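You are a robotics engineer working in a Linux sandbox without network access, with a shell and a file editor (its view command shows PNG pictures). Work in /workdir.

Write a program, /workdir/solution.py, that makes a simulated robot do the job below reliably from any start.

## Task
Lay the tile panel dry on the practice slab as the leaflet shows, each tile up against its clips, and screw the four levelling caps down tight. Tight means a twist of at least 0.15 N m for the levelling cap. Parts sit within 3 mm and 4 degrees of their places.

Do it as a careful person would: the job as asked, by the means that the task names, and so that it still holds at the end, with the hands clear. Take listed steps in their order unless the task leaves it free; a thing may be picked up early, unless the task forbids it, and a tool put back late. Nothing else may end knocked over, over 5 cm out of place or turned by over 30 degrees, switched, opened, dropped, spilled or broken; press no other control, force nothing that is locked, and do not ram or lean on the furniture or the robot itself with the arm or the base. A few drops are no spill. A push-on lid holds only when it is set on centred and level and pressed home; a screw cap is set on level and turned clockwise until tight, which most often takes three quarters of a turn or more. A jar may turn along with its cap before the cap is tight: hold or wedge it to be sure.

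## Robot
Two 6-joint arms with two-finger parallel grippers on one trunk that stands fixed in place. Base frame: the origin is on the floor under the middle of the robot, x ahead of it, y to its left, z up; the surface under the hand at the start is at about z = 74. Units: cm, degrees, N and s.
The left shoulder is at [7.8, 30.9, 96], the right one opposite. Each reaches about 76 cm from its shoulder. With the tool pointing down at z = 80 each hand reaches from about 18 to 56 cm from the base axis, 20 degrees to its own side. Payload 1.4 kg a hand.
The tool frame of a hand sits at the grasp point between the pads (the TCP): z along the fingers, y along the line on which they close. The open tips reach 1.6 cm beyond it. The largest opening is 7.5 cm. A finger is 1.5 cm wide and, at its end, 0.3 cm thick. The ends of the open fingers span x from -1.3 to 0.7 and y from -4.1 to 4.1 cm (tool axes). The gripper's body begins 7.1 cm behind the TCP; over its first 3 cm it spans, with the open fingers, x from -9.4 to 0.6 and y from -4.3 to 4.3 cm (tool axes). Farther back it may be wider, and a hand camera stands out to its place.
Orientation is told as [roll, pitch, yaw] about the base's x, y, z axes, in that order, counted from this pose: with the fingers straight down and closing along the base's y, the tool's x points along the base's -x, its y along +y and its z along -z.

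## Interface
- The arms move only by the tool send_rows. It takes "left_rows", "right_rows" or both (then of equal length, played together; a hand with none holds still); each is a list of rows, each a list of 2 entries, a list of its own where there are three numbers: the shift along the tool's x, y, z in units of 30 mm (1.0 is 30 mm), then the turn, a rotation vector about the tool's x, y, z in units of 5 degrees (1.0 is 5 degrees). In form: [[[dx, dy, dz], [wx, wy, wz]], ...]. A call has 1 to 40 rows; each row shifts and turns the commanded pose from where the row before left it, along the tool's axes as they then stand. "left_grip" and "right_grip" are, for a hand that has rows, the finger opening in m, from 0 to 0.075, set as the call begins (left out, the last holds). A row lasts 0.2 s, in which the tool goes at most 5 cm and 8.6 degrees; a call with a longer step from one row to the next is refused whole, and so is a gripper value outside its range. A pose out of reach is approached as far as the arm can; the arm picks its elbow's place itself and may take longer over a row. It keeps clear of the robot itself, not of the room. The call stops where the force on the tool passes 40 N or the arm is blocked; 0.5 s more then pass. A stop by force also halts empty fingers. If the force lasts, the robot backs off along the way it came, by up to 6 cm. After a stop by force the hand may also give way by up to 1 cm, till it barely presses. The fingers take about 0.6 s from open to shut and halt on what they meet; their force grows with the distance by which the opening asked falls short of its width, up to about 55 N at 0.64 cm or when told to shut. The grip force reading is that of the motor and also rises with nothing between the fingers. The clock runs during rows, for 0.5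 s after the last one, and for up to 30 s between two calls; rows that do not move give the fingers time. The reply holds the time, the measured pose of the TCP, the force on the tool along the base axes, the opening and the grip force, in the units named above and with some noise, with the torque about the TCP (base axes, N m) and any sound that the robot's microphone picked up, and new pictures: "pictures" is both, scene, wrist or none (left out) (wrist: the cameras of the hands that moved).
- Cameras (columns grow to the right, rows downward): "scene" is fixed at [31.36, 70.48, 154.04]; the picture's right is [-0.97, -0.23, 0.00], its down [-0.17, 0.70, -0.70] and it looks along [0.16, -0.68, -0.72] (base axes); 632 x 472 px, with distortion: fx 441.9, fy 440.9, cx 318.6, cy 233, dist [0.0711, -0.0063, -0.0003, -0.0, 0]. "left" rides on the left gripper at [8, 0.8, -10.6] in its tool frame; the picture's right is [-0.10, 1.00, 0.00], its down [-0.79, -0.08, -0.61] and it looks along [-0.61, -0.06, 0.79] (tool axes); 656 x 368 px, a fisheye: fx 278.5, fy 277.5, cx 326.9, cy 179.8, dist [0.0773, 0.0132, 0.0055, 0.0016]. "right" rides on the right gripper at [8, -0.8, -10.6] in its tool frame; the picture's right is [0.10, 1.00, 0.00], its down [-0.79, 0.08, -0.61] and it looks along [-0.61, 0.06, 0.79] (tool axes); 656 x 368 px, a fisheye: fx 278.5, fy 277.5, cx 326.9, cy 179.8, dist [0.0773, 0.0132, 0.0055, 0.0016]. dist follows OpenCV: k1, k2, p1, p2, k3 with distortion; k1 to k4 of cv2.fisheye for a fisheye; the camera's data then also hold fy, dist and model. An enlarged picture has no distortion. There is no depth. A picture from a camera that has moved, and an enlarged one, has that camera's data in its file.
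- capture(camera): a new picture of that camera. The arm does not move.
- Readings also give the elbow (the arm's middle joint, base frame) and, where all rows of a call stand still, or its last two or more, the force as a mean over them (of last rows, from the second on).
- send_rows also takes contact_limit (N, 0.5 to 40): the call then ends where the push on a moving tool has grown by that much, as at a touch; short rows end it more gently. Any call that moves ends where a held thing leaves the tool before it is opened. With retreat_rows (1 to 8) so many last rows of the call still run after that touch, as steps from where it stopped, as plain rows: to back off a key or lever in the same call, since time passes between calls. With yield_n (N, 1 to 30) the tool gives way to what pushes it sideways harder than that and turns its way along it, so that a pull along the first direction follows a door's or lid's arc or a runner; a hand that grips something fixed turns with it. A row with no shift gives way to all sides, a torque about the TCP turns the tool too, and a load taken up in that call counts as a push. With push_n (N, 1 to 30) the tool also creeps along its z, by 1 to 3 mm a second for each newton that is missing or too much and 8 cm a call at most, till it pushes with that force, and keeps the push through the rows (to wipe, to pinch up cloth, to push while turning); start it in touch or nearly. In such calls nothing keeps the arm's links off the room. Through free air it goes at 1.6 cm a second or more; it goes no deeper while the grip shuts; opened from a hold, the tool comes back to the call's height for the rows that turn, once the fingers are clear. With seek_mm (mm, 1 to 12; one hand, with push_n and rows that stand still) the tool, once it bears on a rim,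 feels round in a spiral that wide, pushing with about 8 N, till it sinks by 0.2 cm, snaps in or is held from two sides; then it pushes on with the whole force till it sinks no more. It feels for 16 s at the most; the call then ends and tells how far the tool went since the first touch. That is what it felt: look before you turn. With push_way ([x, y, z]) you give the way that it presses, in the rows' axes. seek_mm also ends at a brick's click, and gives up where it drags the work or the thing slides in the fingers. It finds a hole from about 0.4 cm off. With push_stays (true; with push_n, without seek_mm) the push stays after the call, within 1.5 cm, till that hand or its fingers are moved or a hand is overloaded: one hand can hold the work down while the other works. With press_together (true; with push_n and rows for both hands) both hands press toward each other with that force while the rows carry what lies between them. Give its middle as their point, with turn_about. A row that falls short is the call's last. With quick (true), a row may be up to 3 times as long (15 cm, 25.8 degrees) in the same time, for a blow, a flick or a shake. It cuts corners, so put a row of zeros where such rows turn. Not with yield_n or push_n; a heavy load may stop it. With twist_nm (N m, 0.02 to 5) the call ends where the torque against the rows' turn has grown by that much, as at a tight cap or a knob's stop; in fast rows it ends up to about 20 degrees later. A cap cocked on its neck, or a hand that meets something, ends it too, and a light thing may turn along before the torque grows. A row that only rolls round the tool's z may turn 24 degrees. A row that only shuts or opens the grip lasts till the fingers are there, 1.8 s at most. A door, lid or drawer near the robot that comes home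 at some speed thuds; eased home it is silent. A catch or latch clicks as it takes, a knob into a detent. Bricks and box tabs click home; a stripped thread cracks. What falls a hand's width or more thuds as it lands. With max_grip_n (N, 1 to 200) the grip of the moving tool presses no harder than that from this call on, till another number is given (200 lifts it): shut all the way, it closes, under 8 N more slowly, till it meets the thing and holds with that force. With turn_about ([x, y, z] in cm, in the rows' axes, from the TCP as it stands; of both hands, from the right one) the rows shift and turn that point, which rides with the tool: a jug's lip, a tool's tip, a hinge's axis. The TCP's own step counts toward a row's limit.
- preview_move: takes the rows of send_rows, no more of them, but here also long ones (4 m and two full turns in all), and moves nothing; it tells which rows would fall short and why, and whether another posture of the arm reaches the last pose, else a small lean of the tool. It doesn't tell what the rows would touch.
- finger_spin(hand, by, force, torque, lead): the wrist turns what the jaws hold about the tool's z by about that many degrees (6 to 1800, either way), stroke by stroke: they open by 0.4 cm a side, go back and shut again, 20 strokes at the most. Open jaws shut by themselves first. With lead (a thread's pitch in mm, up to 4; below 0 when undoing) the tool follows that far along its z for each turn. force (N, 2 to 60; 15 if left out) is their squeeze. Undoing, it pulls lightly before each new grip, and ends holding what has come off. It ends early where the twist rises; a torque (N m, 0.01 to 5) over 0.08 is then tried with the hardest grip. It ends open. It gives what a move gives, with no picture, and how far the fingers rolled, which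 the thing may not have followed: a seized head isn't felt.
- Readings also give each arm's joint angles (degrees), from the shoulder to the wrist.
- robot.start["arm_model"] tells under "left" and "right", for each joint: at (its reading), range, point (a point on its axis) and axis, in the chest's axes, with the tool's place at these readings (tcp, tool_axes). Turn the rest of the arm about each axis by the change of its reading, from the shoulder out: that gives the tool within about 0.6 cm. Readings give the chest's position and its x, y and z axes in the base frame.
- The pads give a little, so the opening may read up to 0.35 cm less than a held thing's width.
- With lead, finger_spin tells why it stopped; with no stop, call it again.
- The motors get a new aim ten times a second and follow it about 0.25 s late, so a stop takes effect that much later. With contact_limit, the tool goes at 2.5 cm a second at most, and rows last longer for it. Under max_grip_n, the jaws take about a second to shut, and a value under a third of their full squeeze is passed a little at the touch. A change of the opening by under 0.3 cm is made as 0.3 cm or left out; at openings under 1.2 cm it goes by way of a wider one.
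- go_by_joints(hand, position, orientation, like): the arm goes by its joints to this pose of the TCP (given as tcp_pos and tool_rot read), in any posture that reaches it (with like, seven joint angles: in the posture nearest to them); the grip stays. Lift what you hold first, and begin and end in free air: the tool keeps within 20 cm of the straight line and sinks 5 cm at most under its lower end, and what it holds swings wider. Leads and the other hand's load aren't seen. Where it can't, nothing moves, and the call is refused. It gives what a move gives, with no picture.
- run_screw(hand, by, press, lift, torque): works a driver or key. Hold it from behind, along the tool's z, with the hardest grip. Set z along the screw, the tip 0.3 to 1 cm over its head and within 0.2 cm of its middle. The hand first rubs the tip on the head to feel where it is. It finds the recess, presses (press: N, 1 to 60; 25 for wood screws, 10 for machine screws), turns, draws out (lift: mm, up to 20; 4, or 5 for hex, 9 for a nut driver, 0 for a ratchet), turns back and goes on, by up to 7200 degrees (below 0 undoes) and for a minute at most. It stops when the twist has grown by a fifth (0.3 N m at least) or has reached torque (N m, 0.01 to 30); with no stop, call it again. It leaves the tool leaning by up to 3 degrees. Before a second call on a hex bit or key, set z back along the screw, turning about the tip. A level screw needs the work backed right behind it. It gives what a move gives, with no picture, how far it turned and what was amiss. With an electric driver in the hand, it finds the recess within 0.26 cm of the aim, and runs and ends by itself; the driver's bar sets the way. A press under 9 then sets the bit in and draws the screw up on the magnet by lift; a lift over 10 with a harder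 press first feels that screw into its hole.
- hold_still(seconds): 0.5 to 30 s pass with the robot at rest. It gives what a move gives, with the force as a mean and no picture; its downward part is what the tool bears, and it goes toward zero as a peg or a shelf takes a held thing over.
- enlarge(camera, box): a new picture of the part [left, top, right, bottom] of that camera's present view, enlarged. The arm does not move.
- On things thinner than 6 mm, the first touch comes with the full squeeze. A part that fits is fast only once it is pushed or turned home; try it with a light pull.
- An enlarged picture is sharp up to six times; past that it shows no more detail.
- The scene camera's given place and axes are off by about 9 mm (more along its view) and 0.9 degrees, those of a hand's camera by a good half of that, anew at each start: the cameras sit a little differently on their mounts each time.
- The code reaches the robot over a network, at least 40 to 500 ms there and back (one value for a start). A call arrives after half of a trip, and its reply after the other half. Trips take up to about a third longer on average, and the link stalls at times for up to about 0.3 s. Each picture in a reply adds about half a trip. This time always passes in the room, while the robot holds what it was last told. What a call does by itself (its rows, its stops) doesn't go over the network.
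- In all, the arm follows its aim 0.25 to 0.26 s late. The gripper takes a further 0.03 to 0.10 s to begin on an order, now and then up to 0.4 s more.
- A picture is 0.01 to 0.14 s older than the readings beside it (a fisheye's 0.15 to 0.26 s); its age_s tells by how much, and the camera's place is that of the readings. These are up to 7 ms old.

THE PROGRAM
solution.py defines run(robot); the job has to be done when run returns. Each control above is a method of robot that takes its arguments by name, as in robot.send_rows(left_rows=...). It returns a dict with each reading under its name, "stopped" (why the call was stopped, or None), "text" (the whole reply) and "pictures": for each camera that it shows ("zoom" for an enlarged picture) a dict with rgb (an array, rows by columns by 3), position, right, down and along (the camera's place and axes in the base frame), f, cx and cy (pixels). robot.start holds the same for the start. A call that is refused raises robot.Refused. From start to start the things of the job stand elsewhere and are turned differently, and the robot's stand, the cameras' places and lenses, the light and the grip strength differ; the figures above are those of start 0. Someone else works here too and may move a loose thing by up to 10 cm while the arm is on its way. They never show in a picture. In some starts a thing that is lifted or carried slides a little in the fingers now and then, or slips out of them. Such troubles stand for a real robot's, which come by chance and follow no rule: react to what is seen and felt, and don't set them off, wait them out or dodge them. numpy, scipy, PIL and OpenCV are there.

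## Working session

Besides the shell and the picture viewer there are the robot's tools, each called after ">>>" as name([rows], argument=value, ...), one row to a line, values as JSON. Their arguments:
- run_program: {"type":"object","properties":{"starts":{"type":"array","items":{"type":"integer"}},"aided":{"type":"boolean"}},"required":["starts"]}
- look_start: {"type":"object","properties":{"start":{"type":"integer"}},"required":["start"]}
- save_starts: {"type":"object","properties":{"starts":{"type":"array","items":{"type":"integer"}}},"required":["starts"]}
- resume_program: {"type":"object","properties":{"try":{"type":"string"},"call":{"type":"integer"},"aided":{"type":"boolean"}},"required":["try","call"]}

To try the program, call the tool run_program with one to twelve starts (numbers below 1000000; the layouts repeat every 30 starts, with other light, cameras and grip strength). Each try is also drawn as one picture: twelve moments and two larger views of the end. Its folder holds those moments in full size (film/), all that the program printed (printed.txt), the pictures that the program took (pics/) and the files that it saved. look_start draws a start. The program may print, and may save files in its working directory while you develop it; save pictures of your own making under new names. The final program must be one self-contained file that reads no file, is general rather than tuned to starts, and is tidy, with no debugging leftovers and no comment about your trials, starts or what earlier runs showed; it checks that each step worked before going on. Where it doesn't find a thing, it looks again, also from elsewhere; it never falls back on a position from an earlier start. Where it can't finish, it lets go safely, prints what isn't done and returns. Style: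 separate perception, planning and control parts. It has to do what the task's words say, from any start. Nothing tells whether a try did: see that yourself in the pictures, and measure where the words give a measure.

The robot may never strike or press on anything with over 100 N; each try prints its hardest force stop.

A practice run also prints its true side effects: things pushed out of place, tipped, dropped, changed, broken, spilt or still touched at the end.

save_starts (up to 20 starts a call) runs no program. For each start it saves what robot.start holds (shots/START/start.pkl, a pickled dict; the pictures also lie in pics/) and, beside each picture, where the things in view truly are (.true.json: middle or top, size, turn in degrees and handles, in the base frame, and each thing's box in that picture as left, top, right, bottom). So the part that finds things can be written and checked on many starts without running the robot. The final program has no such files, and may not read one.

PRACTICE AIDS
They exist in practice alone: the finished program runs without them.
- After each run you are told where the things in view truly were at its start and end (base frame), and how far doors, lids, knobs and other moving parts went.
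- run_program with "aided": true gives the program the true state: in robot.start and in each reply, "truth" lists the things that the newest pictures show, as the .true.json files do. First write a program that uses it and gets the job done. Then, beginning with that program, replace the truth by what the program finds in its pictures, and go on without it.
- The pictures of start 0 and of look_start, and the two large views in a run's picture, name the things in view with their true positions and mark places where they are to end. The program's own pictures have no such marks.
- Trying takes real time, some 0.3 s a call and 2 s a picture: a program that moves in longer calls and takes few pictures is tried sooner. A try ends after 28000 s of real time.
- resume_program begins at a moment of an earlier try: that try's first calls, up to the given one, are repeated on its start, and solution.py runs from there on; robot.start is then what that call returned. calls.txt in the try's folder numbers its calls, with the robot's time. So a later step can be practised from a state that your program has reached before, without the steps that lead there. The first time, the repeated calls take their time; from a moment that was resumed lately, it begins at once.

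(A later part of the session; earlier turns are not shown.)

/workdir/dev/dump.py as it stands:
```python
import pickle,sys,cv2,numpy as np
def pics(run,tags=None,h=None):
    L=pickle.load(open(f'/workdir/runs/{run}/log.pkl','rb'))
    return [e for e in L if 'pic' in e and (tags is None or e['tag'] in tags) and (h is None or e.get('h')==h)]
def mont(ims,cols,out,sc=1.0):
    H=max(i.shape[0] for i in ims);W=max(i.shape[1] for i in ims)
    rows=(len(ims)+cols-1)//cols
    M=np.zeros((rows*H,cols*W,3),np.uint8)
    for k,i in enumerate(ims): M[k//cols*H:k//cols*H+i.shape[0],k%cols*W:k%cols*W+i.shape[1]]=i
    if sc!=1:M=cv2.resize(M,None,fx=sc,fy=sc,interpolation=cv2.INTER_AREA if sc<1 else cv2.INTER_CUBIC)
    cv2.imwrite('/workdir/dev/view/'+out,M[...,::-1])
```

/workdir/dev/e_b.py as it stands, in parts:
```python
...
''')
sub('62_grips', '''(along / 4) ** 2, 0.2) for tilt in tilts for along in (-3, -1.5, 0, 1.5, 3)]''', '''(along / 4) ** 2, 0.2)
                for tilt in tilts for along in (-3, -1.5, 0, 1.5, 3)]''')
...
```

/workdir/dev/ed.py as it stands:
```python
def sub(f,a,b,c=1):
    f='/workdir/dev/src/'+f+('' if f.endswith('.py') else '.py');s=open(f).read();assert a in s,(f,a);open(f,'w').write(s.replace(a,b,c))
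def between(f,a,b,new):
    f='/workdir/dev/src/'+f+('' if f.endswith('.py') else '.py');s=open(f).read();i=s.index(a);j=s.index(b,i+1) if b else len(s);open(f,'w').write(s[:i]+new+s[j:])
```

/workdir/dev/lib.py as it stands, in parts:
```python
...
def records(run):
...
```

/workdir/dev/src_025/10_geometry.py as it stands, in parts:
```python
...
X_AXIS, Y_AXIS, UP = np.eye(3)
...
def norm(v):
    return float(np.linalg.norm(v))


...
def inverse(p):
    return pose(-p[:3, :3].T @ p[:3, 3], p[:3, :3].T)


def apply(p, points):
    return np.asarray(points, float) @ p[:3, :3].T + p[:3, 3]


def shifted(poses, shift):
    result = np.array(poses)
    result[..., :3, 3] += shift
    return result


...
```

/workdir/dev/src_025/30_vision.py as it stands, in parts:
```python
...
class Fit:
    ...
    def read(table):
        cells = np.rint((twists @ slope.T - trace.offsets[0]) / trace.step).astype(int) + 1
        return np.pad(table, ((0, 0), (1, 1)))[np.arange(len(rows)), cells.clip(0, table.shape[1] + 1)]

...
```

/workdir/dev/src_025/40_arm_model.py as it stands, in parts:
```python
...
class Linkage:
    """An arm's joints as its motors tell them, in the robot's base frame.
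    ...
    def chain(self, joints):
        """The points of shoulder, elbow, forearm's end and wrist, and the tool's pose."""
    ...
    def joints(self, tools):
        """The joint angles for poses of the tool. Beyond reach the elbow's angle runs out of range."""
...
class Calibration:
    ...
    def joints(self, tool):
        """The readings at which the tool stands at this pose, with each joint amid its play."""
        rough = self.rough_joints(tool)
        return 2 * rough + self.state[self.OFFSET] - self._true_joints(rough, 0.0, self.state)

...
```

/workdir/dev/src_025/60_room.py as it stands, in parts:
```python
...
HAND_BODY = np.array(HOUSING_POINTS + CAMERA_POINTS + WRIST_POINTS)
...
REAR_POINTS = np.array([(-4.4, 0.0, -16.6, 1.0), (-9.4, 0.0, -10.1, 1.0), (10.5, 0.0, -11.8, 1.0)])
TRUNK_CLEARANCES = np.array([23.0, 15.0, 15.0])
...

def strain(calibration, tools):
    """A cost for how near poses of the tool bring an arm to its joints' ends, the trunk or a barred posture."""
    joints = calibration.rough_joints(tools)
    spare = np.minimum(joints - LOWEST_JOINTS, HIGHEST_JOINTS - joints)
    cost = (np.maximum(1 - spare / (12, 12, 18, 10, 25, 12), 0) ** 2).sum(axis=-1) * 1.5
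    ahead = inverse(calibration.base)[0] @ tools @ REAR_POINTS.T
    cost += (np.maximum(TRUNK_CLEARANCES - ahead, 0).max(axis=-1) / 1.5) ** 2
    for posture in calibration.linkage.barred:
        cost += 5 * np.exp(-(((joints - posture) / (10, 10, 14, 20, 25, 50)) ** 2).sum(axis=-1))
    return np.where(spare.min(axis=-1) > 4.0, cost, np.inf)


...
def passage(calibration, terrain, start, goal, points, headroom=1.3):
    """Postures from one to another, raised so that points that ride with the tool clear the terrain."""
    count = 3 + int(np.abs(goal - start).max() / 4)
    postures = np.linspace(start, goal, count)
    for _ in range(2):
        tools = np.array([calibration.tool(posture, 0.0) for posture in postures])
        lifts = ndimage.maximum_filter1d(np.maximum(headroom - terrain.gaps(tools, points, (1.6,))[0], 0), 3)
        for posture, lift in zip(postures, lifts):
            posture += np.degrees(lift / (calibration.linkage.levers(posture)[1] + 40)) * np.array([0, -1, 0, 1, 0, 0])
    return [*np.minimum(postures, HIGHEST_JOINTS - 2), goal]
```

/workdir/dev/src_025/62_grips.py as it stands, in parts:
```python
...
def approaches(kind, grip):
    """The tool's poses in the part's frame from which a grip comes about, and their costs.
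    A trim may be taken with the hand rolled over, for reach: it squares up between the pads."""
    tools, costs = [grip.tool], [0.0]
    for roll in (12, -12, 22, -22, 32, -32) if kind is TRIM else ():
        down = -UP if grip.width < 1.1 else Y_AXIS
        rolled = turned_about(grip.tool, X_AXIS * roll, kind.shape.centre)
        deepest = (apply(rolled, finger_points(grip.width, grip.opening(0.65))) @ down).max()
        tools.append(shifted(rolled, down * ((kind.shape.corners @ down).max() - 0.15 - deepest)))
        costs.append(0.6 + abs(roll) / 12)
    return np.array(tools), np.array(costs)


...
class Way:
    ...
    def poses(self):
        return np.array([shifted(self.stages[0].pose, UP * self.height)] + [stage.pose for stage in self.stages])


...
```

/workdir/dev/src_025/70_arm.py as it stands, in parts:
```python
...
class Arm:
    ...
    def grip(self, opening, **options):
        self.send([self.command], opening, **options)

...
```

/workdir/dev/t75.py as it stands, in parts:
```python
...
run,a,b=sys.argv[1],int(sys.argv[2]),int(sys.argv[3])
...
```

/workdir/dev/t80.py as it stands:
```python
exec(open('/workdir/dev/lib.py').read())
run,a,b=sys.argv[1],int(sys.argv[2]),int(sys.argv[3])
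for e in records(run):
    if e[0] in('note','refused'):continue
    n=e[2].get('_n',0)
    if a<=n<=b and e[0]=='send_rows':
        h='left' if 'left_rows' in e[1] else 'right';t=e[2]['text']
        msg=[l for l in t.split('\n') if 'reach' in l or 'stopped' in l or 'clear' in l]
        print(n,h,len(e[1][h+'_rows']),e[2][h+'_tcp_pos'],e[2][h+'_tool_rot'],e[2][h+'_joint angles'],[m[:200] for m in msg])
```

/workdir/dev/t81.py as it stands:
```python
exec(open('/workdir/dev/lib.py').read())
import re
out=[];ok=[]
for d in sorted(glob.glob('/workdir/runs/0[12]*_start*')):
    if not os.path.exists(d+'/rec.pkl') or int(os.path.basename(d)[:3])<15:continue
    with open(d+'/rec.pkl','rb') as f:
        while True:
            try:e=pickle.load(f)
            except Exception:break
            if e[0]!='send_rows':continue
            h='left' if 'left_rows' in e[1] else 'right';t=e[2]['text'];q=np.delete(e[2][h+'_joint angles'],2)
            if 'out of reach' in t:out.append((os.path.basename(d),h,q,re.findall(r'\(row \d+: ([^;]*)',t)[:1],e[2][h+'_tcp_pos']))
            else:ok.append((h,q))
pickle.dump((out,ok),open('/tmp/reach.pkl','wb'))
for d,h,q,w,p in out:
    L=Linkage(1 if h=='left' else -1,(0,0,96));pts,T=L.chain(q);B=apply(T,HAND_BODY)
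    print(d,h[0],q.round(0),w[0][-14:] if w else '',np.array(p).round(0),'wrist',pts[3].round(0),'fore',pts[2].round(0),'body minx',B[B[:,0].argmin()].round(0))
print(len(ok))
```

View /workdir/runs/025_start251/film.png

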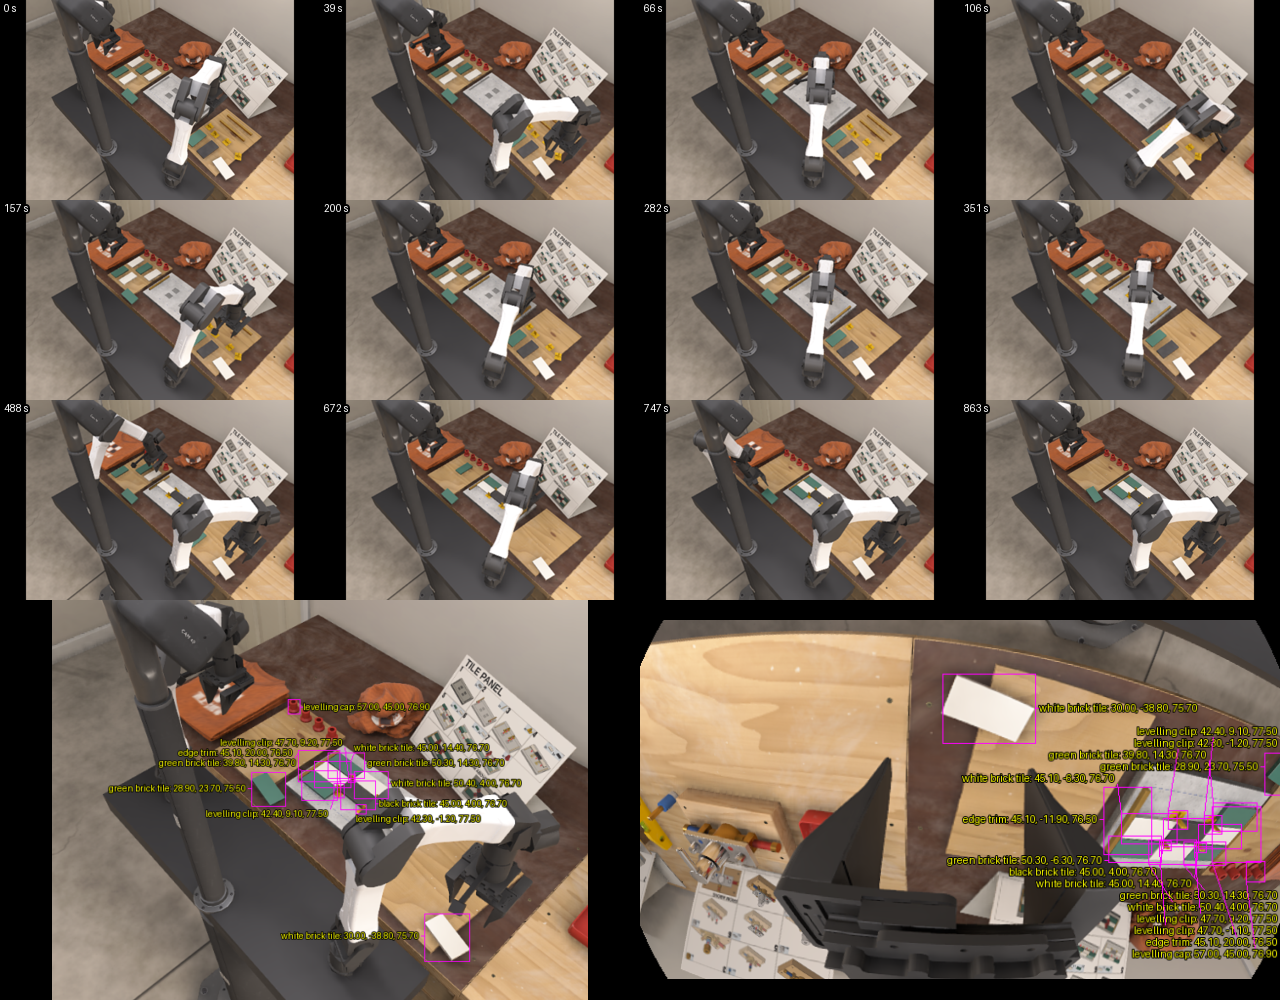

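```bash
cd /workdir/dev; python3 t80.py 025_start251 441 528 | cut -c1-330; python3 - <<'E'
exec(open('/workdir/dev/lib.py').read())
for e in records('025_start251'):
    if e[0]=='send_rows' and e[2]['_n'] in(446,447,450,456):print(e[2]['_n'],{k:v for k,v in e[1].items() if 'rows' not in k},e[2]['text'][:900],'\n')
    if e[0]=='refused':print('REFUSED',e[2][:200])
E
```

```text
442 left 26 [24.52, 27.81, 81.57] [-22.2, 12.8, 77.5] [-25.5, -9.1, 0.0, 162.5, 15.8, 66.8, 56.8] []
443 left 1 [24.52, 27.8, 81.57] [-22.2, 12.9, 77.5] [-25.5, -9.1, 0.0, 162.5, 15.8, 66.7, 56.8] []
445 left 10 [25.88, 27.69, 77.05] [-22.1, 13.6, 77.2] [-23.5, 10.7, 0.0, 163.0, -4.5, 66.5, 58.6] []
446 left 1 [27.44, 27.38, 78.02] [-26.9, 14.4, 75.5] [-23.3, 10.1, 0.0, 162.5, -6.9, 63.1, 59.1] []
447 left 1 [27.12, 28.13, 77.25] [-24.1, 11.9, 77.2] [-23.1, 10.5, 0.0, 162.5, -6.9, 66.9, 59.5] []
448 left 7 [26.4, 28.16, 80.23] [-24.5, 10.7, 73.6] [-23.8, -1.2, 0.0, 160.9, 7.3, 66.7, 54.9] []
449 left 27 [23.36, 26.87, 80.13] [-28.8, -3.2, 34.4] [-19.2, -4.2, 0.0, 160.9, 12.1, 63.1, 17.1] ["left hand out of reach, approached as far as the arm can: row 8 (row 8: the arm would meet the robot's body; short by 0.3 cm and 5.0 degrees)"]
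451 left 1 [23.37, 26.89, 80.15] [-28.9, -3.6, 33.8] [-19.3, -4.3, 0.0, 160.9, 12.0, 63.0, 16.4] []
452 left 1 [23.37, 26.92, 80.15] [-28.9, -3.7, 33.9] [-19.4, -4.3, 0.0, 160.9, 12.0, 63.0, 16.3] []
453 left 7 [23.14, 27.72, 81.53] [-28.7, -3.9, 34.0] [-21.9, -8.3, 0.0, 159.1, 19.0, 62.8, 13.5] ["left hand out of reach, approached as far as the arm can: row 5 (row 5: the arm would meet the robot's body; short by 0.7 cm and 0.0 degrees)"]
455 left 10 [23.2, 25.02, 81.72] [-26.8, 6.0, 56.2] [-16.1, -13.4, 0.0, 164.3, 15.2, 66.1, 44.5] ["left hand out of reach, approached as far as the arm can: row 6 (row 6: the arm would meet the robot's body; short by 0.4 cm and 4.0 degrees)"]
457 left 1 [23.31, 25.05, 81.75] [-26.8, 6.2, 57.0] [-16.2, -13.3, 0.0, 164.2, 15.1, 66.1, 45.3] []
458 left 1 [23.31, 25.02, 81.76] [-26.8, 6.3, 57.0] [-16.1, -13.3, 0.0, 164.2, 15.1, 66.1, 45.3] []
459 left 7 [22.25, 25.74, 84.5] [-26.8, 5.9, 57.1] [-19.9, -23.3, 0.0, 161.4, 29.2, 65.5, 41.4] []
460 left 25 [20.52, 25.83, 82.26] [-19.8, -2.7, 35.0] [-10.0, -19.4, 0.0, 161.2, 27.2, 73.3, 26.1] ["left hand out of reach, approached as far as the arm can: row 6 (row 6: the arm would meet the robot's body; short by 0.4 cm and 4.0 degrees)"]
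461 left 1 [20.66, 25.87, 82.33] [-19.8, -3.0, 34.8] [-10.0, -19.4, 0.0, 161.0, 27.2, 73.3, 25.9] []
462 left 1 [20.7, 25.84, 82.33] [-19.7, -3.0, 34.6] [-9.7, -19.2, 0.0, 160.8, 27.2, 73.4, 26.0] []
463 left 7 [20.75, 25.84, 82.35] [-19.7, -3.1, 34.5] [-9.7, -19.3, 0.0, 160.8, 27.2, 73.4, 25.9] ["left hand out of reach, approached as far as the arm can: row 1 (row 1: the arm would meet the robot's body; short by 0.8 cm and 1.0 degrees)"]
464 left 11 [22.04, 24.52, 82.36] [-18.4, -3.7, 46.6] [-2.3, -21.5, 0.0, 161.9, 24.1, 79.5, 45.1] ["left hand out of reach, approached as far as the arm can: row 5 (row 5: the arm would meet the robot's body; short by 0.7 cm and 6.0 degrees)"]
466 left 1 [22.14, 24.58, 82.36] [-18.4, -3.7, 47.4] [-2.4, -21.5, 0.0, 161.9, 23.9, 79.6, 45.8] []
467 left 1 [22.15, 24.58, 82.37] [-18.4, -3.7, 47.4] [-2.4, -21.5, 0.0, 161.9, 23.9, 79.6, 45.8] []
468 left 7 [21.58, 25.27, 85.28] [-18.8, -4.0, 47.5] [-5.4, -29.5, 0.0, 158.0, 35.8, 78.8, 42.9] []
469 left 23 [20.88, 25.54, 84.26] [-15.9, -8.2, 34.1] [-1.9, -27.9, 0.0, 158.7, 33.9, 80.8, 32.3] ["left hand out of reach, approached as far as the arm can: row 5 (row 5: the arm would meet the robot's body; short by 0.5 cm and 7.0 degrees)"]
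471 left 1 [20.89, 25.55, 84.26] [-16.0, -8.2, 33.9] [-2.0, -27.9, 0.0, 158.7, 33.8, 80.7, 32.0] []
472 left 1 [20.9, 25.55, 84.26] [-16.0, -8.2, 33.9] [-2.0, -27.9, 0.0, 158.7, 33.8, 80.7, 32.0] []
473 left 7 [20.95, 25.72, 84.83] [-16.2, -8.6, 34.0] [-2.8, -29.1, 0.0, 157.9, 35.5, 80.5, 31.3] ["left hand out of reach, approached as far as the arm can: row 3 (row 3: the arm would meet the robot's body; short by 0.3 cm and 0.0 degrees)"]
475 left 22 [20.88, 25.74, 84.79] [-16.1, -8.4, 34.1] [-2.9, -29.1, 0.0, 157.9, 35.7, 80.5, 31.4] ["left hand out of reach, approached as far as the arm can: row 1 (row 1: the arm would meet the robot's body; short by 0.8 cm and 1.0 degrees)"]
477 left 1 [20.88, 25.73, 84.79] [-16.1, -8.4, 34.1] [-2.8, -29.1, 0.0, 157.9, 35.7, 80.6, 31.4] []
478 left 1 [20.88, 25.72, 84.79] [-16.1, -8.4, 34.0] [-2.7, -29.1, 0.0, 157.9, 35.7, 80.6, 31.4] []
479 left 7 [20.88, 25.72, 84.8] [-16.1, -8.4, 34.0] [-2.7, -29.1, 0.0, 157.9, 35.7, 80.6, 31.4] ["left hand out of reach, approached as far as the arm can: row 1 (row 1: the arm would meet the robot's body; short by 0.8 cm and 1.0 degrees)"]
481 left 11 [21.65, 25.66, 83.6] [-18.8, -2.6, 46.7] [-8.0, -24.0, 0.0, 159.8, 30.2, 77.0, 39.9] ["left hand out of reach, approached as far as the arm can: row 5 (row 5: the arm would meet the robot's body; short by 0.6 cm and 7.0 degrees)"]
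483 left 1 [21.72, 25.64, 83.59] [-18.9, -2.7, 46.8] [-7.9, -24.0, 0.0, 159.9, 29.9, 77.1, 40.1] []
484 left 1 [21.72, 25.62, 83.59] [-18.9, -2.7, 46.7] [-7.8, -24.0, 0.0, 159.9, 29.9, 77.1, 40.0] []
485 left 7 [21.12, 26.36, 86.54] [-18.9, -3.1, 46.9] [-10.9, -30.6, 0.0, 155.4, 41.3, 76.6, 37.1] []
486 left 23 [20.79, 26.15, 86.08] [-19.1, -4.0, 40.8] [-10.1, -29.7, 0.0, 156.0, 40.3, 75.7, 31.8] ["left hand out of reach, approached as far as the arm can: row 4 (row 4: the arm would meet the robot's body; short by 0.4 cm and 7.0 degrees)"]
488 left 1 [20.82, 26.18, 86.09] [-19.1, -4.1, 40.8] [-10.1, -29.7, 0.0, 155.9, 40.3, 75.7, 31.8] []
489 left 1 [20.83, 26.19, 86.09] [-19.1, -4.1, 40.9] [-10.1, -29.7, 0.0, 155.9, 40.3, 75.7, 31.8] []
490 left 7 [20.33, 27.03, 88.99] [-19.3, -4.7, 41.3] [-13.9, -34.3, 0.0, 150.9, 50.1, 75.0, 28.4] []
491 left 10 [23.3, 22.71, 82.75] [-22.2, 9.8, 71.6] [-5.5, -21.9, 0.0, 165.8, 19.0, 72.7, 70.7] ["left hand out of reach, approached as far as the arm can: row 8 (row 8: the arm would meet the robot's body; short by 0.9 cm and 5.0 degrees)"]
493 left 1 [23.59, 22.75, 82.78] [-22.6, 9.9, 72.2] [-5.5, -21.8, 0.0, 165.8, 18.4, 72.7, 71.3] []
494 left 1 [23.59, 22.73, 82.78] [-22.6, 9.9, 72.1] [-5.5, -21.8, 0.0, 165.8, 18.4, 72.7, 71.4] []
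495 left 7 [22.75, 23.17, 85.69] [-23.0, 9.3, 72.2] [-7.4, -32.4, 0.0, 162.4, 32.2, 72.5, 69.5] []
496 left 9 [22.39, 23.5, 83.81] [-17.0, 4.1, 77.4] [0.2, -29.8, 0.0, 163.1, 30.9, 82.5, 79.3] ["left hand out of reach, approached as far as the arm can: row 4 (row 4: the arm would meet the robot's body; short by 0.7 cm and 4.0 degrees)"]
498 left 1 [22.49, 23.59, 83.77] [-17.0, 3.7, 77.9] [0.5, -29.7, 0.0, 163.1, 30.7, 83.1, 79.9] []
499 left 1 [22.51, 23.62, 83.77] [-16.9, 3.7, 78.0] [0.3, -29.7, 0.0, 163.1, 30.7, 83.1, 79.9] []
500 left 7 [21.86, 23.78, 86.74] [-17.6, 3.6, 78.0] [-0.4, -37.7, 0.0, 158.8, 42.4, 82.9, 79.2] []
501 left 27 [20.84, 23.63, 85.69] [-17.7, -1.7, 61.0] [2.1, -35.9, 0.0, 159.6, 39.7, 83.5, 63.8] ["left hand out of reach, approached as far as the arm can: row 5 (row 5: the arm would meet the robot's body; short by 0.2 cm and 4.0 degrees)"]
503 left 1 [20.9, 23.66, 85.7] [-17.8, -1.9, 60.6] [2.1, -35.7, 0.0, 159.6, 39.4, 83.5, 63.3] []
504 left 1 [20.89, 23.68, 85.68] [-17.7, -1.8, 60.6] [2.0, -35.6, 0.0, 159.6, 39.4, 83.5, 63.3] []
505 left 7 [20.28, 24.07, 88.63] [-18.4, -1.9, 60.7] [0.0, -41.5, 0.0, 154.7, 49.7, 82.8, 61.5] []
506 left 24 [19.37, 24.48, 85.54] [-5.6, -11.1, 19.6] [14.6, -28.7, 0.0, 154.2, 42.2, 91.6, 33.4] ["left hand out of reach, approached as far as the arm can: row 9 (row 9: the arm would meet the robot's body; short by 0.5 cm and 7.0 degrees)"]
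508 left 1 [19.37, 24.51, 85.53] [-5.6, -11.0, 19.5] [14.4, -28.5, 0.0, 154.1, 42.2, 91.4, 33.2] []
509 left 1 [19.36, 24.48, 85.53] [-5.6, -11.0, 19.5] [14.5, -28.5, 0.0, 154.1, 42.2, 91.4, 33.3] []
510 left 7 [19.38, 24.51, 85.55] [-5.6, -11.0, 19.6] [14.3, -28.5, 0.0, 154.0, 42.3, 91.4, 33.2] ["left hand out of reach, approached as far as the arm can: row 1 (row 1: the arm would meet the robot's body; short by 0.5 cm and 1.0 degrees)"]
512 left 19 [19.39, 24.52, 85.54] [-5.6, -11.0, 19.6] [14.3, -28.5, 0.0, 154.0, 42.2, 91.4, 33.2] ["left hand out of reach, approached as far as the arm can: row 1 (row 1: the arm would meet the robot's body; short by 0.8 cm and 2.0 degrees)"]
514 left 1 [19.4, 24.52, 85.55] [-5.6, -11.0, 19.6] [14.3, -28.5, 0.0, 154.0, 42.2, 91.4, 33.2] []
515 left 1 [19.41, 24.53, 85.55] [-5.6, -11.0, 19.7] [14.2, -28.5, 0.0, 154.0, 42.2, 91.4, 33.2] []
516 left 7 [19.42, 24.51, 85.58] [-5.7, -11.0, 19.7] [14.2, -28.6, 0.0, 154.0, 42.3, 91.3, 33.2] ["left hand out of reach, approached as far as the arm can: row 1 (row 1: the arm would meet the robot's body; short by 0.4 cm and 1.0 degrees)"]
518 left 13 [21.35, 24.48, 83.63] [-11.3, -12.5, 50.0] [12.0, -29.2, 0.0, 159.9, 33.4, 95.5, 60.1] ["left hand out of reach, approached as far as the arm can: row 7 (row 7: the arm would meet the robot's body; short by 0.6 cm and 6.0 degrees)"]
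520 left 1 [21.43, 24.41, 83.67] [-11.6, -12.4, 50.4] [12.1, -29.1, 0.0, 159.8, 33.2, 95.4, 60.4] []
521 left 1 [21.44, 24.41, 83.67] [-11.6, -12.4, 50.4] [12.1, -29.1, 0.0, 159.8, 33.2, 95.4, 60.5] []
522 left 7 [21.12, 24.71, 86.65] [-11.8, -12.5, 50.4] [11.1, -34.8, 0.0, 154.8, 43.6, 95.1, 59.5] []
523 left 9 [23.48, 26.84, 82.36] [-18.5, -2.7, 78.5] [-6.4, -27.4, 0.0, 165.1, 23.8, 86.9, 72.1] ["left hand out of reach, approached as far as the arm can: row 7 (row 7: the arm would meet the robot's body; short by 0.7 cm and 5.0 degrees)"]
525 left 1 [23.69, 26.74, 82.43] [-19.0, -2.6, 78.4] [-6.2, -27.3, 0.0, 165.1, 23.3, 86.7, 72.4] []
526 left 1 [23.69, 26.73, 82.43] [-19.0, -2.6, 78.4] [-6.1, -27.3, 0.0, 165.1, 23.3, 86.7, 72.4] []
527 left 7 [22.91, 27.02, 85.38] [-19.4, -2.9, 78.6] [-7.7, -36.5, 0.0, 161.1, 36.1, 86.3, 71.1] []
528 left 15 [28.0, 42.07, 95.87] [0.1, 0.3, 0.6] [-24.5, 4.4, 0.0, 104.9, 70.9, 90.2, -23.9] []
446 {'max_grip_n': 45, 'left_grip': 0.0} time: 752.4
left_tcp_pos: [27.44, 27.38, 78.02]
left_tool_rot: [-26.9, 14.4, 75.5]
left_contact_force: [-4.7, 1.5, 10.2]
left_mean force: [-4.73, 1.36, 8.08]
left_moment: [0.26, -0.43, 0.09]
left_grip_width: 2.3
left_grasp_force: 38.2
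left_joint angles: [-23.3, 10.1, 0.0, 162.5, -6.9, 63.1, 59.1]
left_elbow: [12.09, 32.61, 122.0]
right_tcp_pos: [27.55, -42.09, 96.07]
right_tool_rot: [-0.3, 0.4, -0.7]
right_contact_force: [1.8, -0.8, 0.3]
right_mean force: [2.17, -0.88, 0.22]
right_moment: [0.02, -0.01, 0.03]
right_grip_width: 7.5
right_grasp_force: 0.0
right_joint angles: [-24.8, 3.5, 0.0, 105.4, 71.2, 90.5, -24.1]
right_elbow: [9.29, -31.5, 122.4]
left joints allow a turn about the tool's z of: [20.0, -40.0]
chest position: [-0.02, -0.0, 96.0]
chest axes: [[1.0, 0.0, 0.0002], [0.0, 1.0, 0.0001], [-0.0002, -0.0001, 1.0]] 

447 {'left_grip': 0.055} time: 753.4
left_tcp_pos: [27.12, 28.13, 77.25]
left_tool_rot: [-24.1, 11.9, 77.2]
left_contact_force: [-1.0, 0.3, 2.6]
left_mean force: [-2.5, 1.42, 3.94]
left_moment: [-0.06, 0.0, -0.08]
left_grip_width: 5.49
left_grasp_force: 0.0
left_joint angles: [-23.1, 10.5, 0.0, 162.5, -6.9, 66.9, 59.5]
left_elbow: [12.31, 32.69, 122.02]
right_tcp_pos: [27.56, -42.08, 96.07]
right_tool_rot: [-0.3, 0.4, -0.7]
right_contact_force: [1.7, -0.8, 0.3]
right_mean force: [2.27, -0.87, 0.35]
right_moment: [0.03, -0.04, 0.01]
right_grip_width: 7.5
right_grasp_force: 0.0
right_joint angles: [-24.8, 3.5, 0.0, 105.5, 71.2, 90.5, -24.1]
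right_elbow: [9.29, -31.5, 122.4]
left joints allow a turn about the tool's z of: [20.0, -40.0]
chest position: [-0.0, 0.01, 96.0]
chest axes: [[1.0, 0.0, 0.0], [0.0, 1.0, 0.0], [0.0, 0.0, 1.0]] 

REFUSED it found no way there; nothing moved
REFUSED it found no way there; nothing moved
REFUSED it found no way there; nothing moved
REFUSED it found no way there; nothing moved
REFUSED it found no way there; nothing moved
REFUSED it found no way there; nothing moved
REFUSED it found no way there; nothing moved
REFUSED it found no way there; nothing moved
REFUSED it found no way there; nothing moved
```

```bash
cd /workdir/dev; python3 t81.py > /dev/null; cat > t84.py <<'E'
exec(open('/workdir/dev/lib.py').read())
out,ok=pickle.load(open('/tmp/reach.pkl','rb'))
L={h:Linkage(1 if h=='left' else -1,(0,0,96)) for h in('left','right')}
def feat(h,q):
    pts,T=L[h].chain(q);m=np.array([1,np.sign(T[1,3]),1])
    P={'fore':pts[2],'wrist':pts[3],'hback':apply(T,(-7,0,-9)),'hmid':apply(T,(-4.4,0,-12)),'cam':apply(T,(9,0,-11))}
    return {k:v*m for k,v in P.items()},T
for d,h,q,w,p in out:
    if 'body' not in w[0]:continue
    F,T=feat(h,q);B=apply(T,HAND_BODY)*[1,np.sign(T[1,3]),1];i=np.linalg.norm(B[:,:2]-(6,30),axis=1).argmin()
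    print(d[-9:],h[0],q.round(0),' '.join(f'{k}{v.round(1)}' for k,v in F.items() if k in('wrist','hback','fore')),'near',B[i].round(0),'%.1f'%norm(B[i,:2]-(6,30)))
pickle.dump(([feat(h,q)[0] for d,h,q,w,p in out if 'body' in w[0]],),open('/tmp/b.pkl','wb'))
E
python3 t84.py | cut -c1-200
```

```text
6_start11 r [ 75.  58.  59.  35. 101. -16.] fore[ 18.5  17.3 104.5] wrist[19.4 20.7 98. ] hback[21.6 26.1 92.5] near [17. 28. 93.] 11.2
6_start11 r [ 76.  56.  58.  39. 101. -15.] fore[ 17.8  17.3 106.5] wrist[18.6 20.6 99.9] hback[20.8 26.  94.4] near [16. 28. 95.] 10.5
6_start11 r [ 77.  55.  56.  42. 102. -14.] fore[ 16.9  17.5 108. ] wrist[ 17.6  20.8 101.4] hback[19.8 26.1 95.8] near [15. 28. 97.] 9.5
6_start11 r [ 78.  55.  54.  44. 102. -14.] fore[ 16.4  17.6 108.8] wrist[ 17.1  20.8 102.2] hback[19.3 26.2 96.6] near [15. 28. 97.] 8.9
6_start11 r [ 75.  58.  60.  36. 100. -17.] fore[ 18.9  17.2 103.9] wrist[19.8 20.3 97.2] hback[21.9 25.6 91.5] near [17. 28. 92.] 11.5
6_start11 r [ 76.  56.  57.  41. 101. -16.] fore[ 18.   17.3 106.6] wrist[18.8 20.4 99.9] hback[21.  25.6 94.2] near [16. 28. 95.] 10.7
6_start11 r [ 76.  56.  54.  44. 101. -15.] fore[ 17.6  17.6 107.7] wrist[ 18.4  20.8 101. ] hback[20.5 26.  95.2] near [16. 28. 96.] 10.1
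6_start11 r [ 77.  57.  53.  45. 101. -14.] fore[ 17.1  17.9 108.1] wrist[ 17.9  21.  101.4] hback[20.  26.2 95.6] near [15. 28. 96.] 9.6
6_start11 r [ 75.  58.  58.  37. 100. -16.] fore[ 18.8  17.4 104.1] wrist[19.6 20.5 97.5] hback[21.8 25.8 91.7] near [17. 28. 92.] 11.4
6_start11 r [ 76.  56.  56.  42. 101. -15.] fore[ 17.9  17.4 106.8] wrist[ 18.7  20.6 100.1] hback[20.8 25.8 94.4] near [16. 28. 95.] 10.5
6_start11 r [ 77.  56.  55.  44. 102. -15.] fore[ 17.3  17.6 107.9] wrist[ 18.1  20.7 101.2] hback[20.2 25.9 95.5] near [16. 28. 96.] 9.9
6_start11 r [ 77.  56.  54.  45. 102. -14.] fore[ 17.   17.6 108.3] wrist[ 17.7  20.8 101.6] hback[19.9 26.  95.8] near [15. 28. 97.] 9.5
_start131 l [ 34. -15. 160.  18.  98. -60.] fore[ 17.7  22.2 104.7] wrist[19.4 21.  97.6] hback[21.6 18.2 90.4] near [14. 23. 98.] 11.1
_start131 l [ 32. -24. 159.  29.  99. -33.] fore[ 16.9  23.2 107.1] wrist[ 18.7  22.1 100. ] hback[22.3 19.7 93.2] near [12. 34. 93.] 7.7
_start131 l [ 23. -28. 158.  34.  87. -50.] fore[ 17.2  25.2 108.1] wrist[ 19.1  24.4 101. ] hback[21.5 20.8 94.2] near [ 15.  28. 102.] 9.2
_start131 l [ 22. -27. 166.  18.  78. -69.] fore[ 15.9  26.1 105. ] wrist[18.5 25.  98.2] hback[20.4 20.  92.2] near [14. 27. 99.] 8.2
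_start131 l [ 22. -35. 162.  29.  80. -54.] fore[ 15.3  26.3 107.5] wrist[ 18.   25.3 100.7] hback[20.7 20.6 94.7] near [ 13.  26. 101.] 7.7
_start141 r [ 40.  -0. 153. -11. 115.  29.] fore[ 20.2  18.3 103.3] wrist[23.7 15.4 97.4] hback[30.9 15.2 93.8] near [17. 18. 84.] 16.3
_start221 l [ 36. -12. 159.  19. 101. -56.] fore[ 18.   21.4 104.6] wrist[19.5 20.3 97.4] hback[21.9 17.8 90.1] near [16. 24. 99.] 11.6
_start221 l [ 36. -21. 157.  29. 102. -35.] fore[ 17.2  21.9 107.2] wrist[ 18.8  20.8 100. ] hback[22.1 18.6 93. ] near [14. 34. 94.] 8.6
_start221 l [ 27. -27. 162.  26.  88. -58.] fore[ 16.3  24.7 106.6] wrist[18.5 23.5 99.6] hback[20.8 19.6 93. ] near [ 13.  25. 100.] 9.0
_start221 l [ 14. -31. 163.  28.  74. -76.] fore[ 16.4  27.5 106.8] wrist[18.9 26.9 99.8] hback[20.5 21.8 93.8] near [ 14.  29. 100.] 8.1
_start221 l [ 14. -36. 160.  36.  78. -52.] fore[ 15.9  27.6 108.7] wrist[ 18.3  27.  101.8] hback[21.3 22.6 95.7] near [ 13.  27. 103.] 7.6
_start221 l [  -9.  -15.  166.   17.   53. -102.] fore[ 18.   31.9 102.9] wrist[19.5 32.1 95.7] hback[20.9 25.6 91.1] near [14. 32. 97.] 8.6
_start221 l [ 27.  -4. 159.  16. 108.  -9.] fore[ 20.4  22.8 102.6] wrist[21.3 22.3 95.3] hback[25.4 22.3 88.3] near [ 9. 30. 89.] 3.5
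_start221 l [ 29.  -7. 157.  22. 108.  -7.] fore[ 20.1  22.2 104. ] wrist[21.  21.7 96.7] hback[25.2 21.8 89.8] near [ 9. 30. 90.] 3.2
_start221 l [ 29.  -7. 157.  22. 108.  -7.] fore[ 20.1  22.3 104. ] wrist[21.1 21.8 96.7] hback[25.2 21.8 89.8] near [ 9. 30. 90.] 3.2
_start221 l [ 29.  -7. 157.  22. 108.  -7.] fore[ 20.1  22.2 104. ] wrist[21.  21.7 96.7] hback[25.1 21.8 89.8] near [ 9. 30. 90.] 3.2
_start221 l [ 32. -11. 144.  40. 100.  -6.] fore[ 22.1  20.  109.4] wrist[ 22.8  19.6 102.1] hback[26.3 18.7 94.8] near [11. 28. 96.] 5.4
_start221 l [ 34. -14. 140.  49. 101.  -4.] fore[ 21.8  19.4 112.3] wrist[ 22.4  19.  104.9] hback[25.9 18.2 97.7] near [10. 27. 98.] 5.3
_start251 l [-19.  -4. 161.  12.  63.  17.] fore[ 20.4  35.  102.2] wrist[21.8 35.5 94.9] hback[26.3 34.1 88.4] near [10. 27. 89.] 5.2
_start251 l [-22.  -8. 159.  19.  63.  14.] fore[ 20.3  35.7 103.7] wrist[21.5 36.2 96.4] hback[26.1 34.9 89.9] near [10. 28. 90.] 4.4
_start251 l [-16. -13. 164.  15.  66.  44.] fore[ 18.5  33.6 103.2] wrist[20.2 34.1 96. ] hback[24.1 33.8 89. ] near [15. 33. 97.] 9.6
_start251 l [-10. -19. 161.  27.  73.  26.] fore[ 18.9  32.3 105.4] wrist[20.3 32.5 98.1] hback[24.2 32.1 91. ] near [ 8. 24. 92.] 6.1
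_start251 l [-10. -19. 161.  27.  73.  26.] fore[ 19.   32.2 105.5] wrist[20.5 32.5 98.2] hback[24.4 32.  91.2] near [ 8. 24. 92.] 6.0
_start251 l [ -2. -22. 162.  24.  80.  45.] fore[ 18.6  30.5 105.5] wrist[20.5 30.6 98.4] hback[24.4 31.2 91.3] near [15. 30. 99.] 9.3
_start251 l [ -2. -28. 159.  34.  81.  32.] fore[ 18.1  30.4 107.9] wrist[ 20.1  30.5 100.7] hback[24.2 30.8 93.8] near [ 8. 23. 93.] 7.2
_start251 l [ -3. -29. 158.  36.  80.  31.] fore[ 18.   30.6 108.4] wrist[ 20.   30.7 101.3] hback[24.2 31.  94.4] near [ 8. 23. 94.] 7.0
_start251 l [ -3. -29. 158.  36.  80.  31.] fore[ 18.   30.6 108.4] wrist[ 20.   30.7 101.3] hback[24.2 31.  94.4] near [ 8. 23. 94.] 7.0
_start251 l [ -3. -29. 158.  36.  81.  31.] fore[ 18.   30.6 108.4] wrist[ 20.   30.7 101.3] hback[24.2 30.9 94.4] near [ 8. 23. 94.] 7.0
_start251 l [ -8. -24. 160.  30.  77.  40.] fore[ 18.5  31.8 106.7] wrist[20.3 32.  99.6] hback[24.1 32.5 92.5] near [ 15.  31. 101.] 9.2
_start251 l [-10. -30. 156.  40.  76.  32.] fore[ 18.   32.1 109.3] wrist[ 19.7  32.4 102.1] hback[23.7 32.6 95.1] near [ 9. 23. 96.] 7.3
_start251 l [ -6. -22. 166.  19.  73.  71.] fore[ 17.4  31.1 104.2] wrist[19.5 31.3 97.2] hback[22.7 31.7 89.8] near [14. 32. 98.] 8.4
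_start251 l [  0. -30. 163.  31.  82.  79.] fore[ 16.8  30.  106.5] wrist[18.8 30.  99.4] hback[21.5 31.5 91.9] near [ 14.  30. 100.] 7.6
_start251 l [  2. -36. 160.  40.  84.  64.] fore[ 16.2  29.6 108.8] wrist[ 18.3  29.5 101.7] hback[21.7 30.9 94.5] near [ 13.  31. 103.] 7.2
_start251 l [ 15. -29. 154.  42.  92.  33.] fore[ 18.3  26.8 109.8] wrist[ 19.9  26.4 102.6] hback[23.9 27.  95.6] near [ 8. 24. 93.] 6.7
_start251 l [ 14. -28. 154.  42.  91.  33.] fore[ 18.4  26.8 109.9] wrist[ 20.   26.4 102.6] hback[24.  27.1 95.7] near [ 8. 24. 93.] 6.7
_start251 l [ 14. -28. 154.  42.  91.  33.] fore[ 18.4  26.8 109.9] wrist[ 20.   26.4 102.6] hback[24.  27.1 95.7] near [ 8. 24. 93.] 6.7
_start251 l [ 14. -29. 154.  42.  91.  33.] fore[ 18.4  26.9 109.9] wrist[ 19.9  26.5 102.6] hback[24.  27.1 95.7] near [ 8. 24. 93.] 6.7
_start251 l [ 12. -29. 160.  33.  96.  60.] fore[ 17.4  27.6 107.6] wrist[ 19.3  27.2 100.5] hback[23.2 29.4 93.8] near [ 14.  29. 102.] 8.5
_start251 l [ -6. -27. 165.  24.  87.  72.] fore[ 16.7  31.2 105.4] wrist[19.  31.5 98.3] hback[22.  33.9 91.2] near [14. 31. 99.] 7.8
_start261 r [ 40.  -0. 152.  -9. 116.  29.] fore[ 20.3  18.2 103.6] wrist[23.8 15.3 97.7] hback[31.  15.3 94. ] near [17. 18. 84.] 16.3
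```

```bash
cd /workdir/dev; PYTHONPATH=. python3 - <<'E'
from ed import *
sub('60_room','''def strain(calibration, tools):''','''def intrusion(calibration, tools):
    """By how much the hand is too near the trunk at some poses."""
    return np.maximum(TRUNK_CLEARANCES - inverse(calibration.base)[0] @ tools @ REAR_POINTS.T, 0).max(axis=-1)


def strain(calibration, tools):''')
sub('60_room','''    ahead = inverse(calibration.base)[0] @ tools @ REAR_POINTS.T
    cost += (np.maximum(TRUNK_CLEARANCES - ahead, 0).max(axis=-1) / 1.5) ** 2
''','''    cost += (intrusion(calibration, tools) / 1.5) ** 2
''')
sub('60_room','''    """Postures from one to another, raised so that points that ride with the tool clear the terrain."""
    count = 3 + int(np.abs(goal - start).max() / 4)
    postures = np.linspace(start, goal, count)
''','''    """Postures from one to another, kept off the trunk and raised so that points that ride with the tool
    clear the terrain."""
    postures = np.linspace(start, goal, 3 + int(np.abs(goal - start).max() / 4))
    for posture in postures:
        tool = calibration.tool(posture, 0.0)
        if (depth := intrusion(calibration, tool)) > 0:
            posture[:] = calibration.joints(shifted(tool, calibration.base[:3, 0] * depth))
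''')
sub('62_grips','''    A trim may be taken with the hand rolled over, for reach: it squares up between the pads."""
    tools, costs = [grip.tool], [0.0]
''','''    A tile may be taken higher up, which leaves room for the lower finger if it leans.
    A trim may be taken with the hand rolled over, for reach: it squares up between the pads."""
    tools, costs = [grip.tool], [0.0]
    if kind.sort == "tile":
        tools, costs = [grip.tool, shifted(grip.tool, UP * 0.2)], [0.0, 0.8]
''')
E
ls exp; cat exp/e10.py; cat exp/e9.py | head -30
```

```text
e1.py
e10.py
e11.py
e2.py
e3.py
e4.py
e5.py
e6.py
e7.py
e8.py
e9.py
import pickle,traceback
def last_ck(run):
    ck=None
    with open(f'/workdir/runs/{run}/rec.pkl','rb') as f:
        while True:
            try:e=pickle.load(f)
            except EOFError:return ck
            if e[0]=='note' and e[1].get('tag')=='ck':ck=e[1]
_take0=Arm._take
def _take1(self,reply):
    t=[l for l in reply.get('text','').split('\n') if any(w in l.lower() for w in('sound','heard','crack','click'))]
    if t:print('SOUND',t)
    self.truth=reply.get('truth') or getattr(self,'truth',None);return _take0(self,reply)
Arm._take=_take1
def truth(arm,foot=(47.7,9.2)):
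    T=arm.truth['things'] if isinstance(arm.truth,dict) else arm.truth or []
    return ' '.join(f"{t['name'][:1] if 'tile' in t['name'] else t['name'][-4:]}{t['centre']}{t['yaw']:.0f}/{t['tilt']}" for t in T if math.dist(t['centre'][:2],foot)<(6.5 if 'tile' in t['name'] else 2)).replace(', ',',')
def run(robot):
    import os
    for variant in range(5):
        try:os.mkdir(f'/tmp/variant{variant}');break
        except FileExistsError:pass
    print('variant',variant)
    ck=last_ck('012_start24');job=REC.restore(ck);hands=job.hands
    place=job.steps[-2][0];foot=place.pose[:3,3]
    for a in hands.arms:a.cancel_drift(0)
    part=min(job.loose(CAP),key=lambda p:norm(p.centre[:2]-(12,41)))
    for _ in range(2):
        put=job.carry(best_route(hands.arms,[part],job.scene.parts,place))
        if put and put.is_final:break
    hands.inspect(place,part,True);print(truth(hands.busy[0]))
    stroke=plan_stroke(hands.arms,Terrain([p for p in job.scene.parts if norm(p.centre[:2]-foot[:2])>1]),foot)
    arm=stroke.arm;point=apply(inverse(stroke.tools[0]),foot+UP*2.4);height=1.2
    hands.travel(arm,backed_off(shifted(stroke.tools[0],UP*height),3),stroke.opening);hands.look(arm);arm.glide([shifted(stroke.tools[0],UP*height)],.7)
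    send=arm.send;take_aim=arm.take_aim
    def state(tag,goal):print(f'#{REC.n} {tag} Mz {arm.moment[2]:.2f} F{arm.force} w{arm.opening}',twist_between(goal,arm.tool))
    def pic():arm.send([arm.command],pictures='wrist');print('      ',truth(arm))
    for k in range(12):
        heights=np.maximum(np.linspace(height,height-.15,len(stroke.tools)),0.2);height-=.15
        tools=shifted(stroke.tools,np.outer(heights,UP))
        arm.send=lambda c,o=None,s=None,**kw:send(c,o,s,twist_nm=(0.08,0.2)[variant%2],**kw);arm.take_aim=lambda:None
        try:arm.glide(tools[1:],1.9,0.,(-UP*1.0,point),(40,55)[variant%2]);stop=None
        except Stopped as s:stop=s
        del arm.send,arm.take_aim
        i=int(np.argmin([norm(twist_between(t,arm.tool)[3:]) for t in tools]))
        state(f'k{k} h{height:.2f} i{i} {stop}',tools[i])
        if stop:
            arm.take_aim();state('aimed',tools[i])
        if k>=6 or k==2 or stop:pic()
        arm.grip(stroke.opening)
        if i:arm.glide(shifted(stroke.tools[i-1::-1],UP*heights[-1]),1.9)
        if k%2 or stop:arm.cancel_drift(0)
        if stop and height<0.4:break
    hands.look(arm);print(truth(arm))
    start=shifted(stroke.tools[2],UP*.2);arm.glide([start],1.0)
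    arm.glide([turned_about(start,-UP*5,foot)],.3);arm.send([arm.command]);state('dry',turned_about(start,-UP*5,foot))
    arm.grip(0,200);state('shut',turned_about(start,-UP*5,foot))
    try:
      for a in (6,7,8,9,10,11,12,13,14,16,18,20,23,26,30,35,40):
        goal=turned_about(start,-UP*a,foot);arm.glide([goal],.2,None,(-UP*1.0,point));arm.send([arm.command]);state(f'step {a}',goal)
        if a in(8,11,14,20,30,40):pic()
    except Stopped as s:print(s)
    arm.relax();arm.grip(3.8);arm.glide([backed_off(arm.tool,5)],1.0);arm.grip(7.5);part.pose=place.pose;hands.inspect(place,part,True);print(truth(arm))
import pickle,traceback
def last_ck(run):
    ck=None
    with open(f'/workdir/runs/{run}/rec.pkl','rb') as f:
        while True:
            try:e=pickle.load(f)
            except EOFError:return ck
            if e[0]=='note' and e[1].get('tag')=='ck':ck=e[1]
_take0=Arm._take
def _take1(self,reply):
    t=[l for l in reply.get('text','').split('\n') if any(w in l.lower() for w in('sound','heard','crack','click'))]
    if t:print('SOUND',t)
    self.truth=reply.get('truth') or getattr(self,'truth',None);return _take0(self,reply)
Arm._take=_take1
def truth(arm):
    T=arm.truth['things'] if isinstance(arm.truth,dict) else arm.truth or []
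    return [(t['centre'],t['yaw'],t['tilt']) for t in T if 'cap' in t['name']]
def run(robot):
    global TIGHT_TWIST
    ck=last_ck('012_start24');job=REC.restore(ck);hands=job.hands
    place=job.steps[-2][0];foot=place.pose[:3,3]
    for a in hands.arms:a.cancel_drift(0)
    part=min(job.loose(CAP),key=lambda p:norm(p.centre[:2]-(12,41)))
    for _ in range(2):
        put=job.carry(best_route(hands.arms,[part],job.scene.parts,place))
        if put and put.is_final:break
    hands.inspect(place,part,True);print(truth(hands.busy[0]))
    stroke=plan_stroke(hands.arms,Terrain([p for p in job.scene.parts if norm(p.centre[:2]-foot[:2])>1]),foot)
    print(stroke.arm.hand,stroke.angle,desc(stroke.tools[0]))
    print('tight',hands.screw(stroke,foot,place.error(part)[2]))
```

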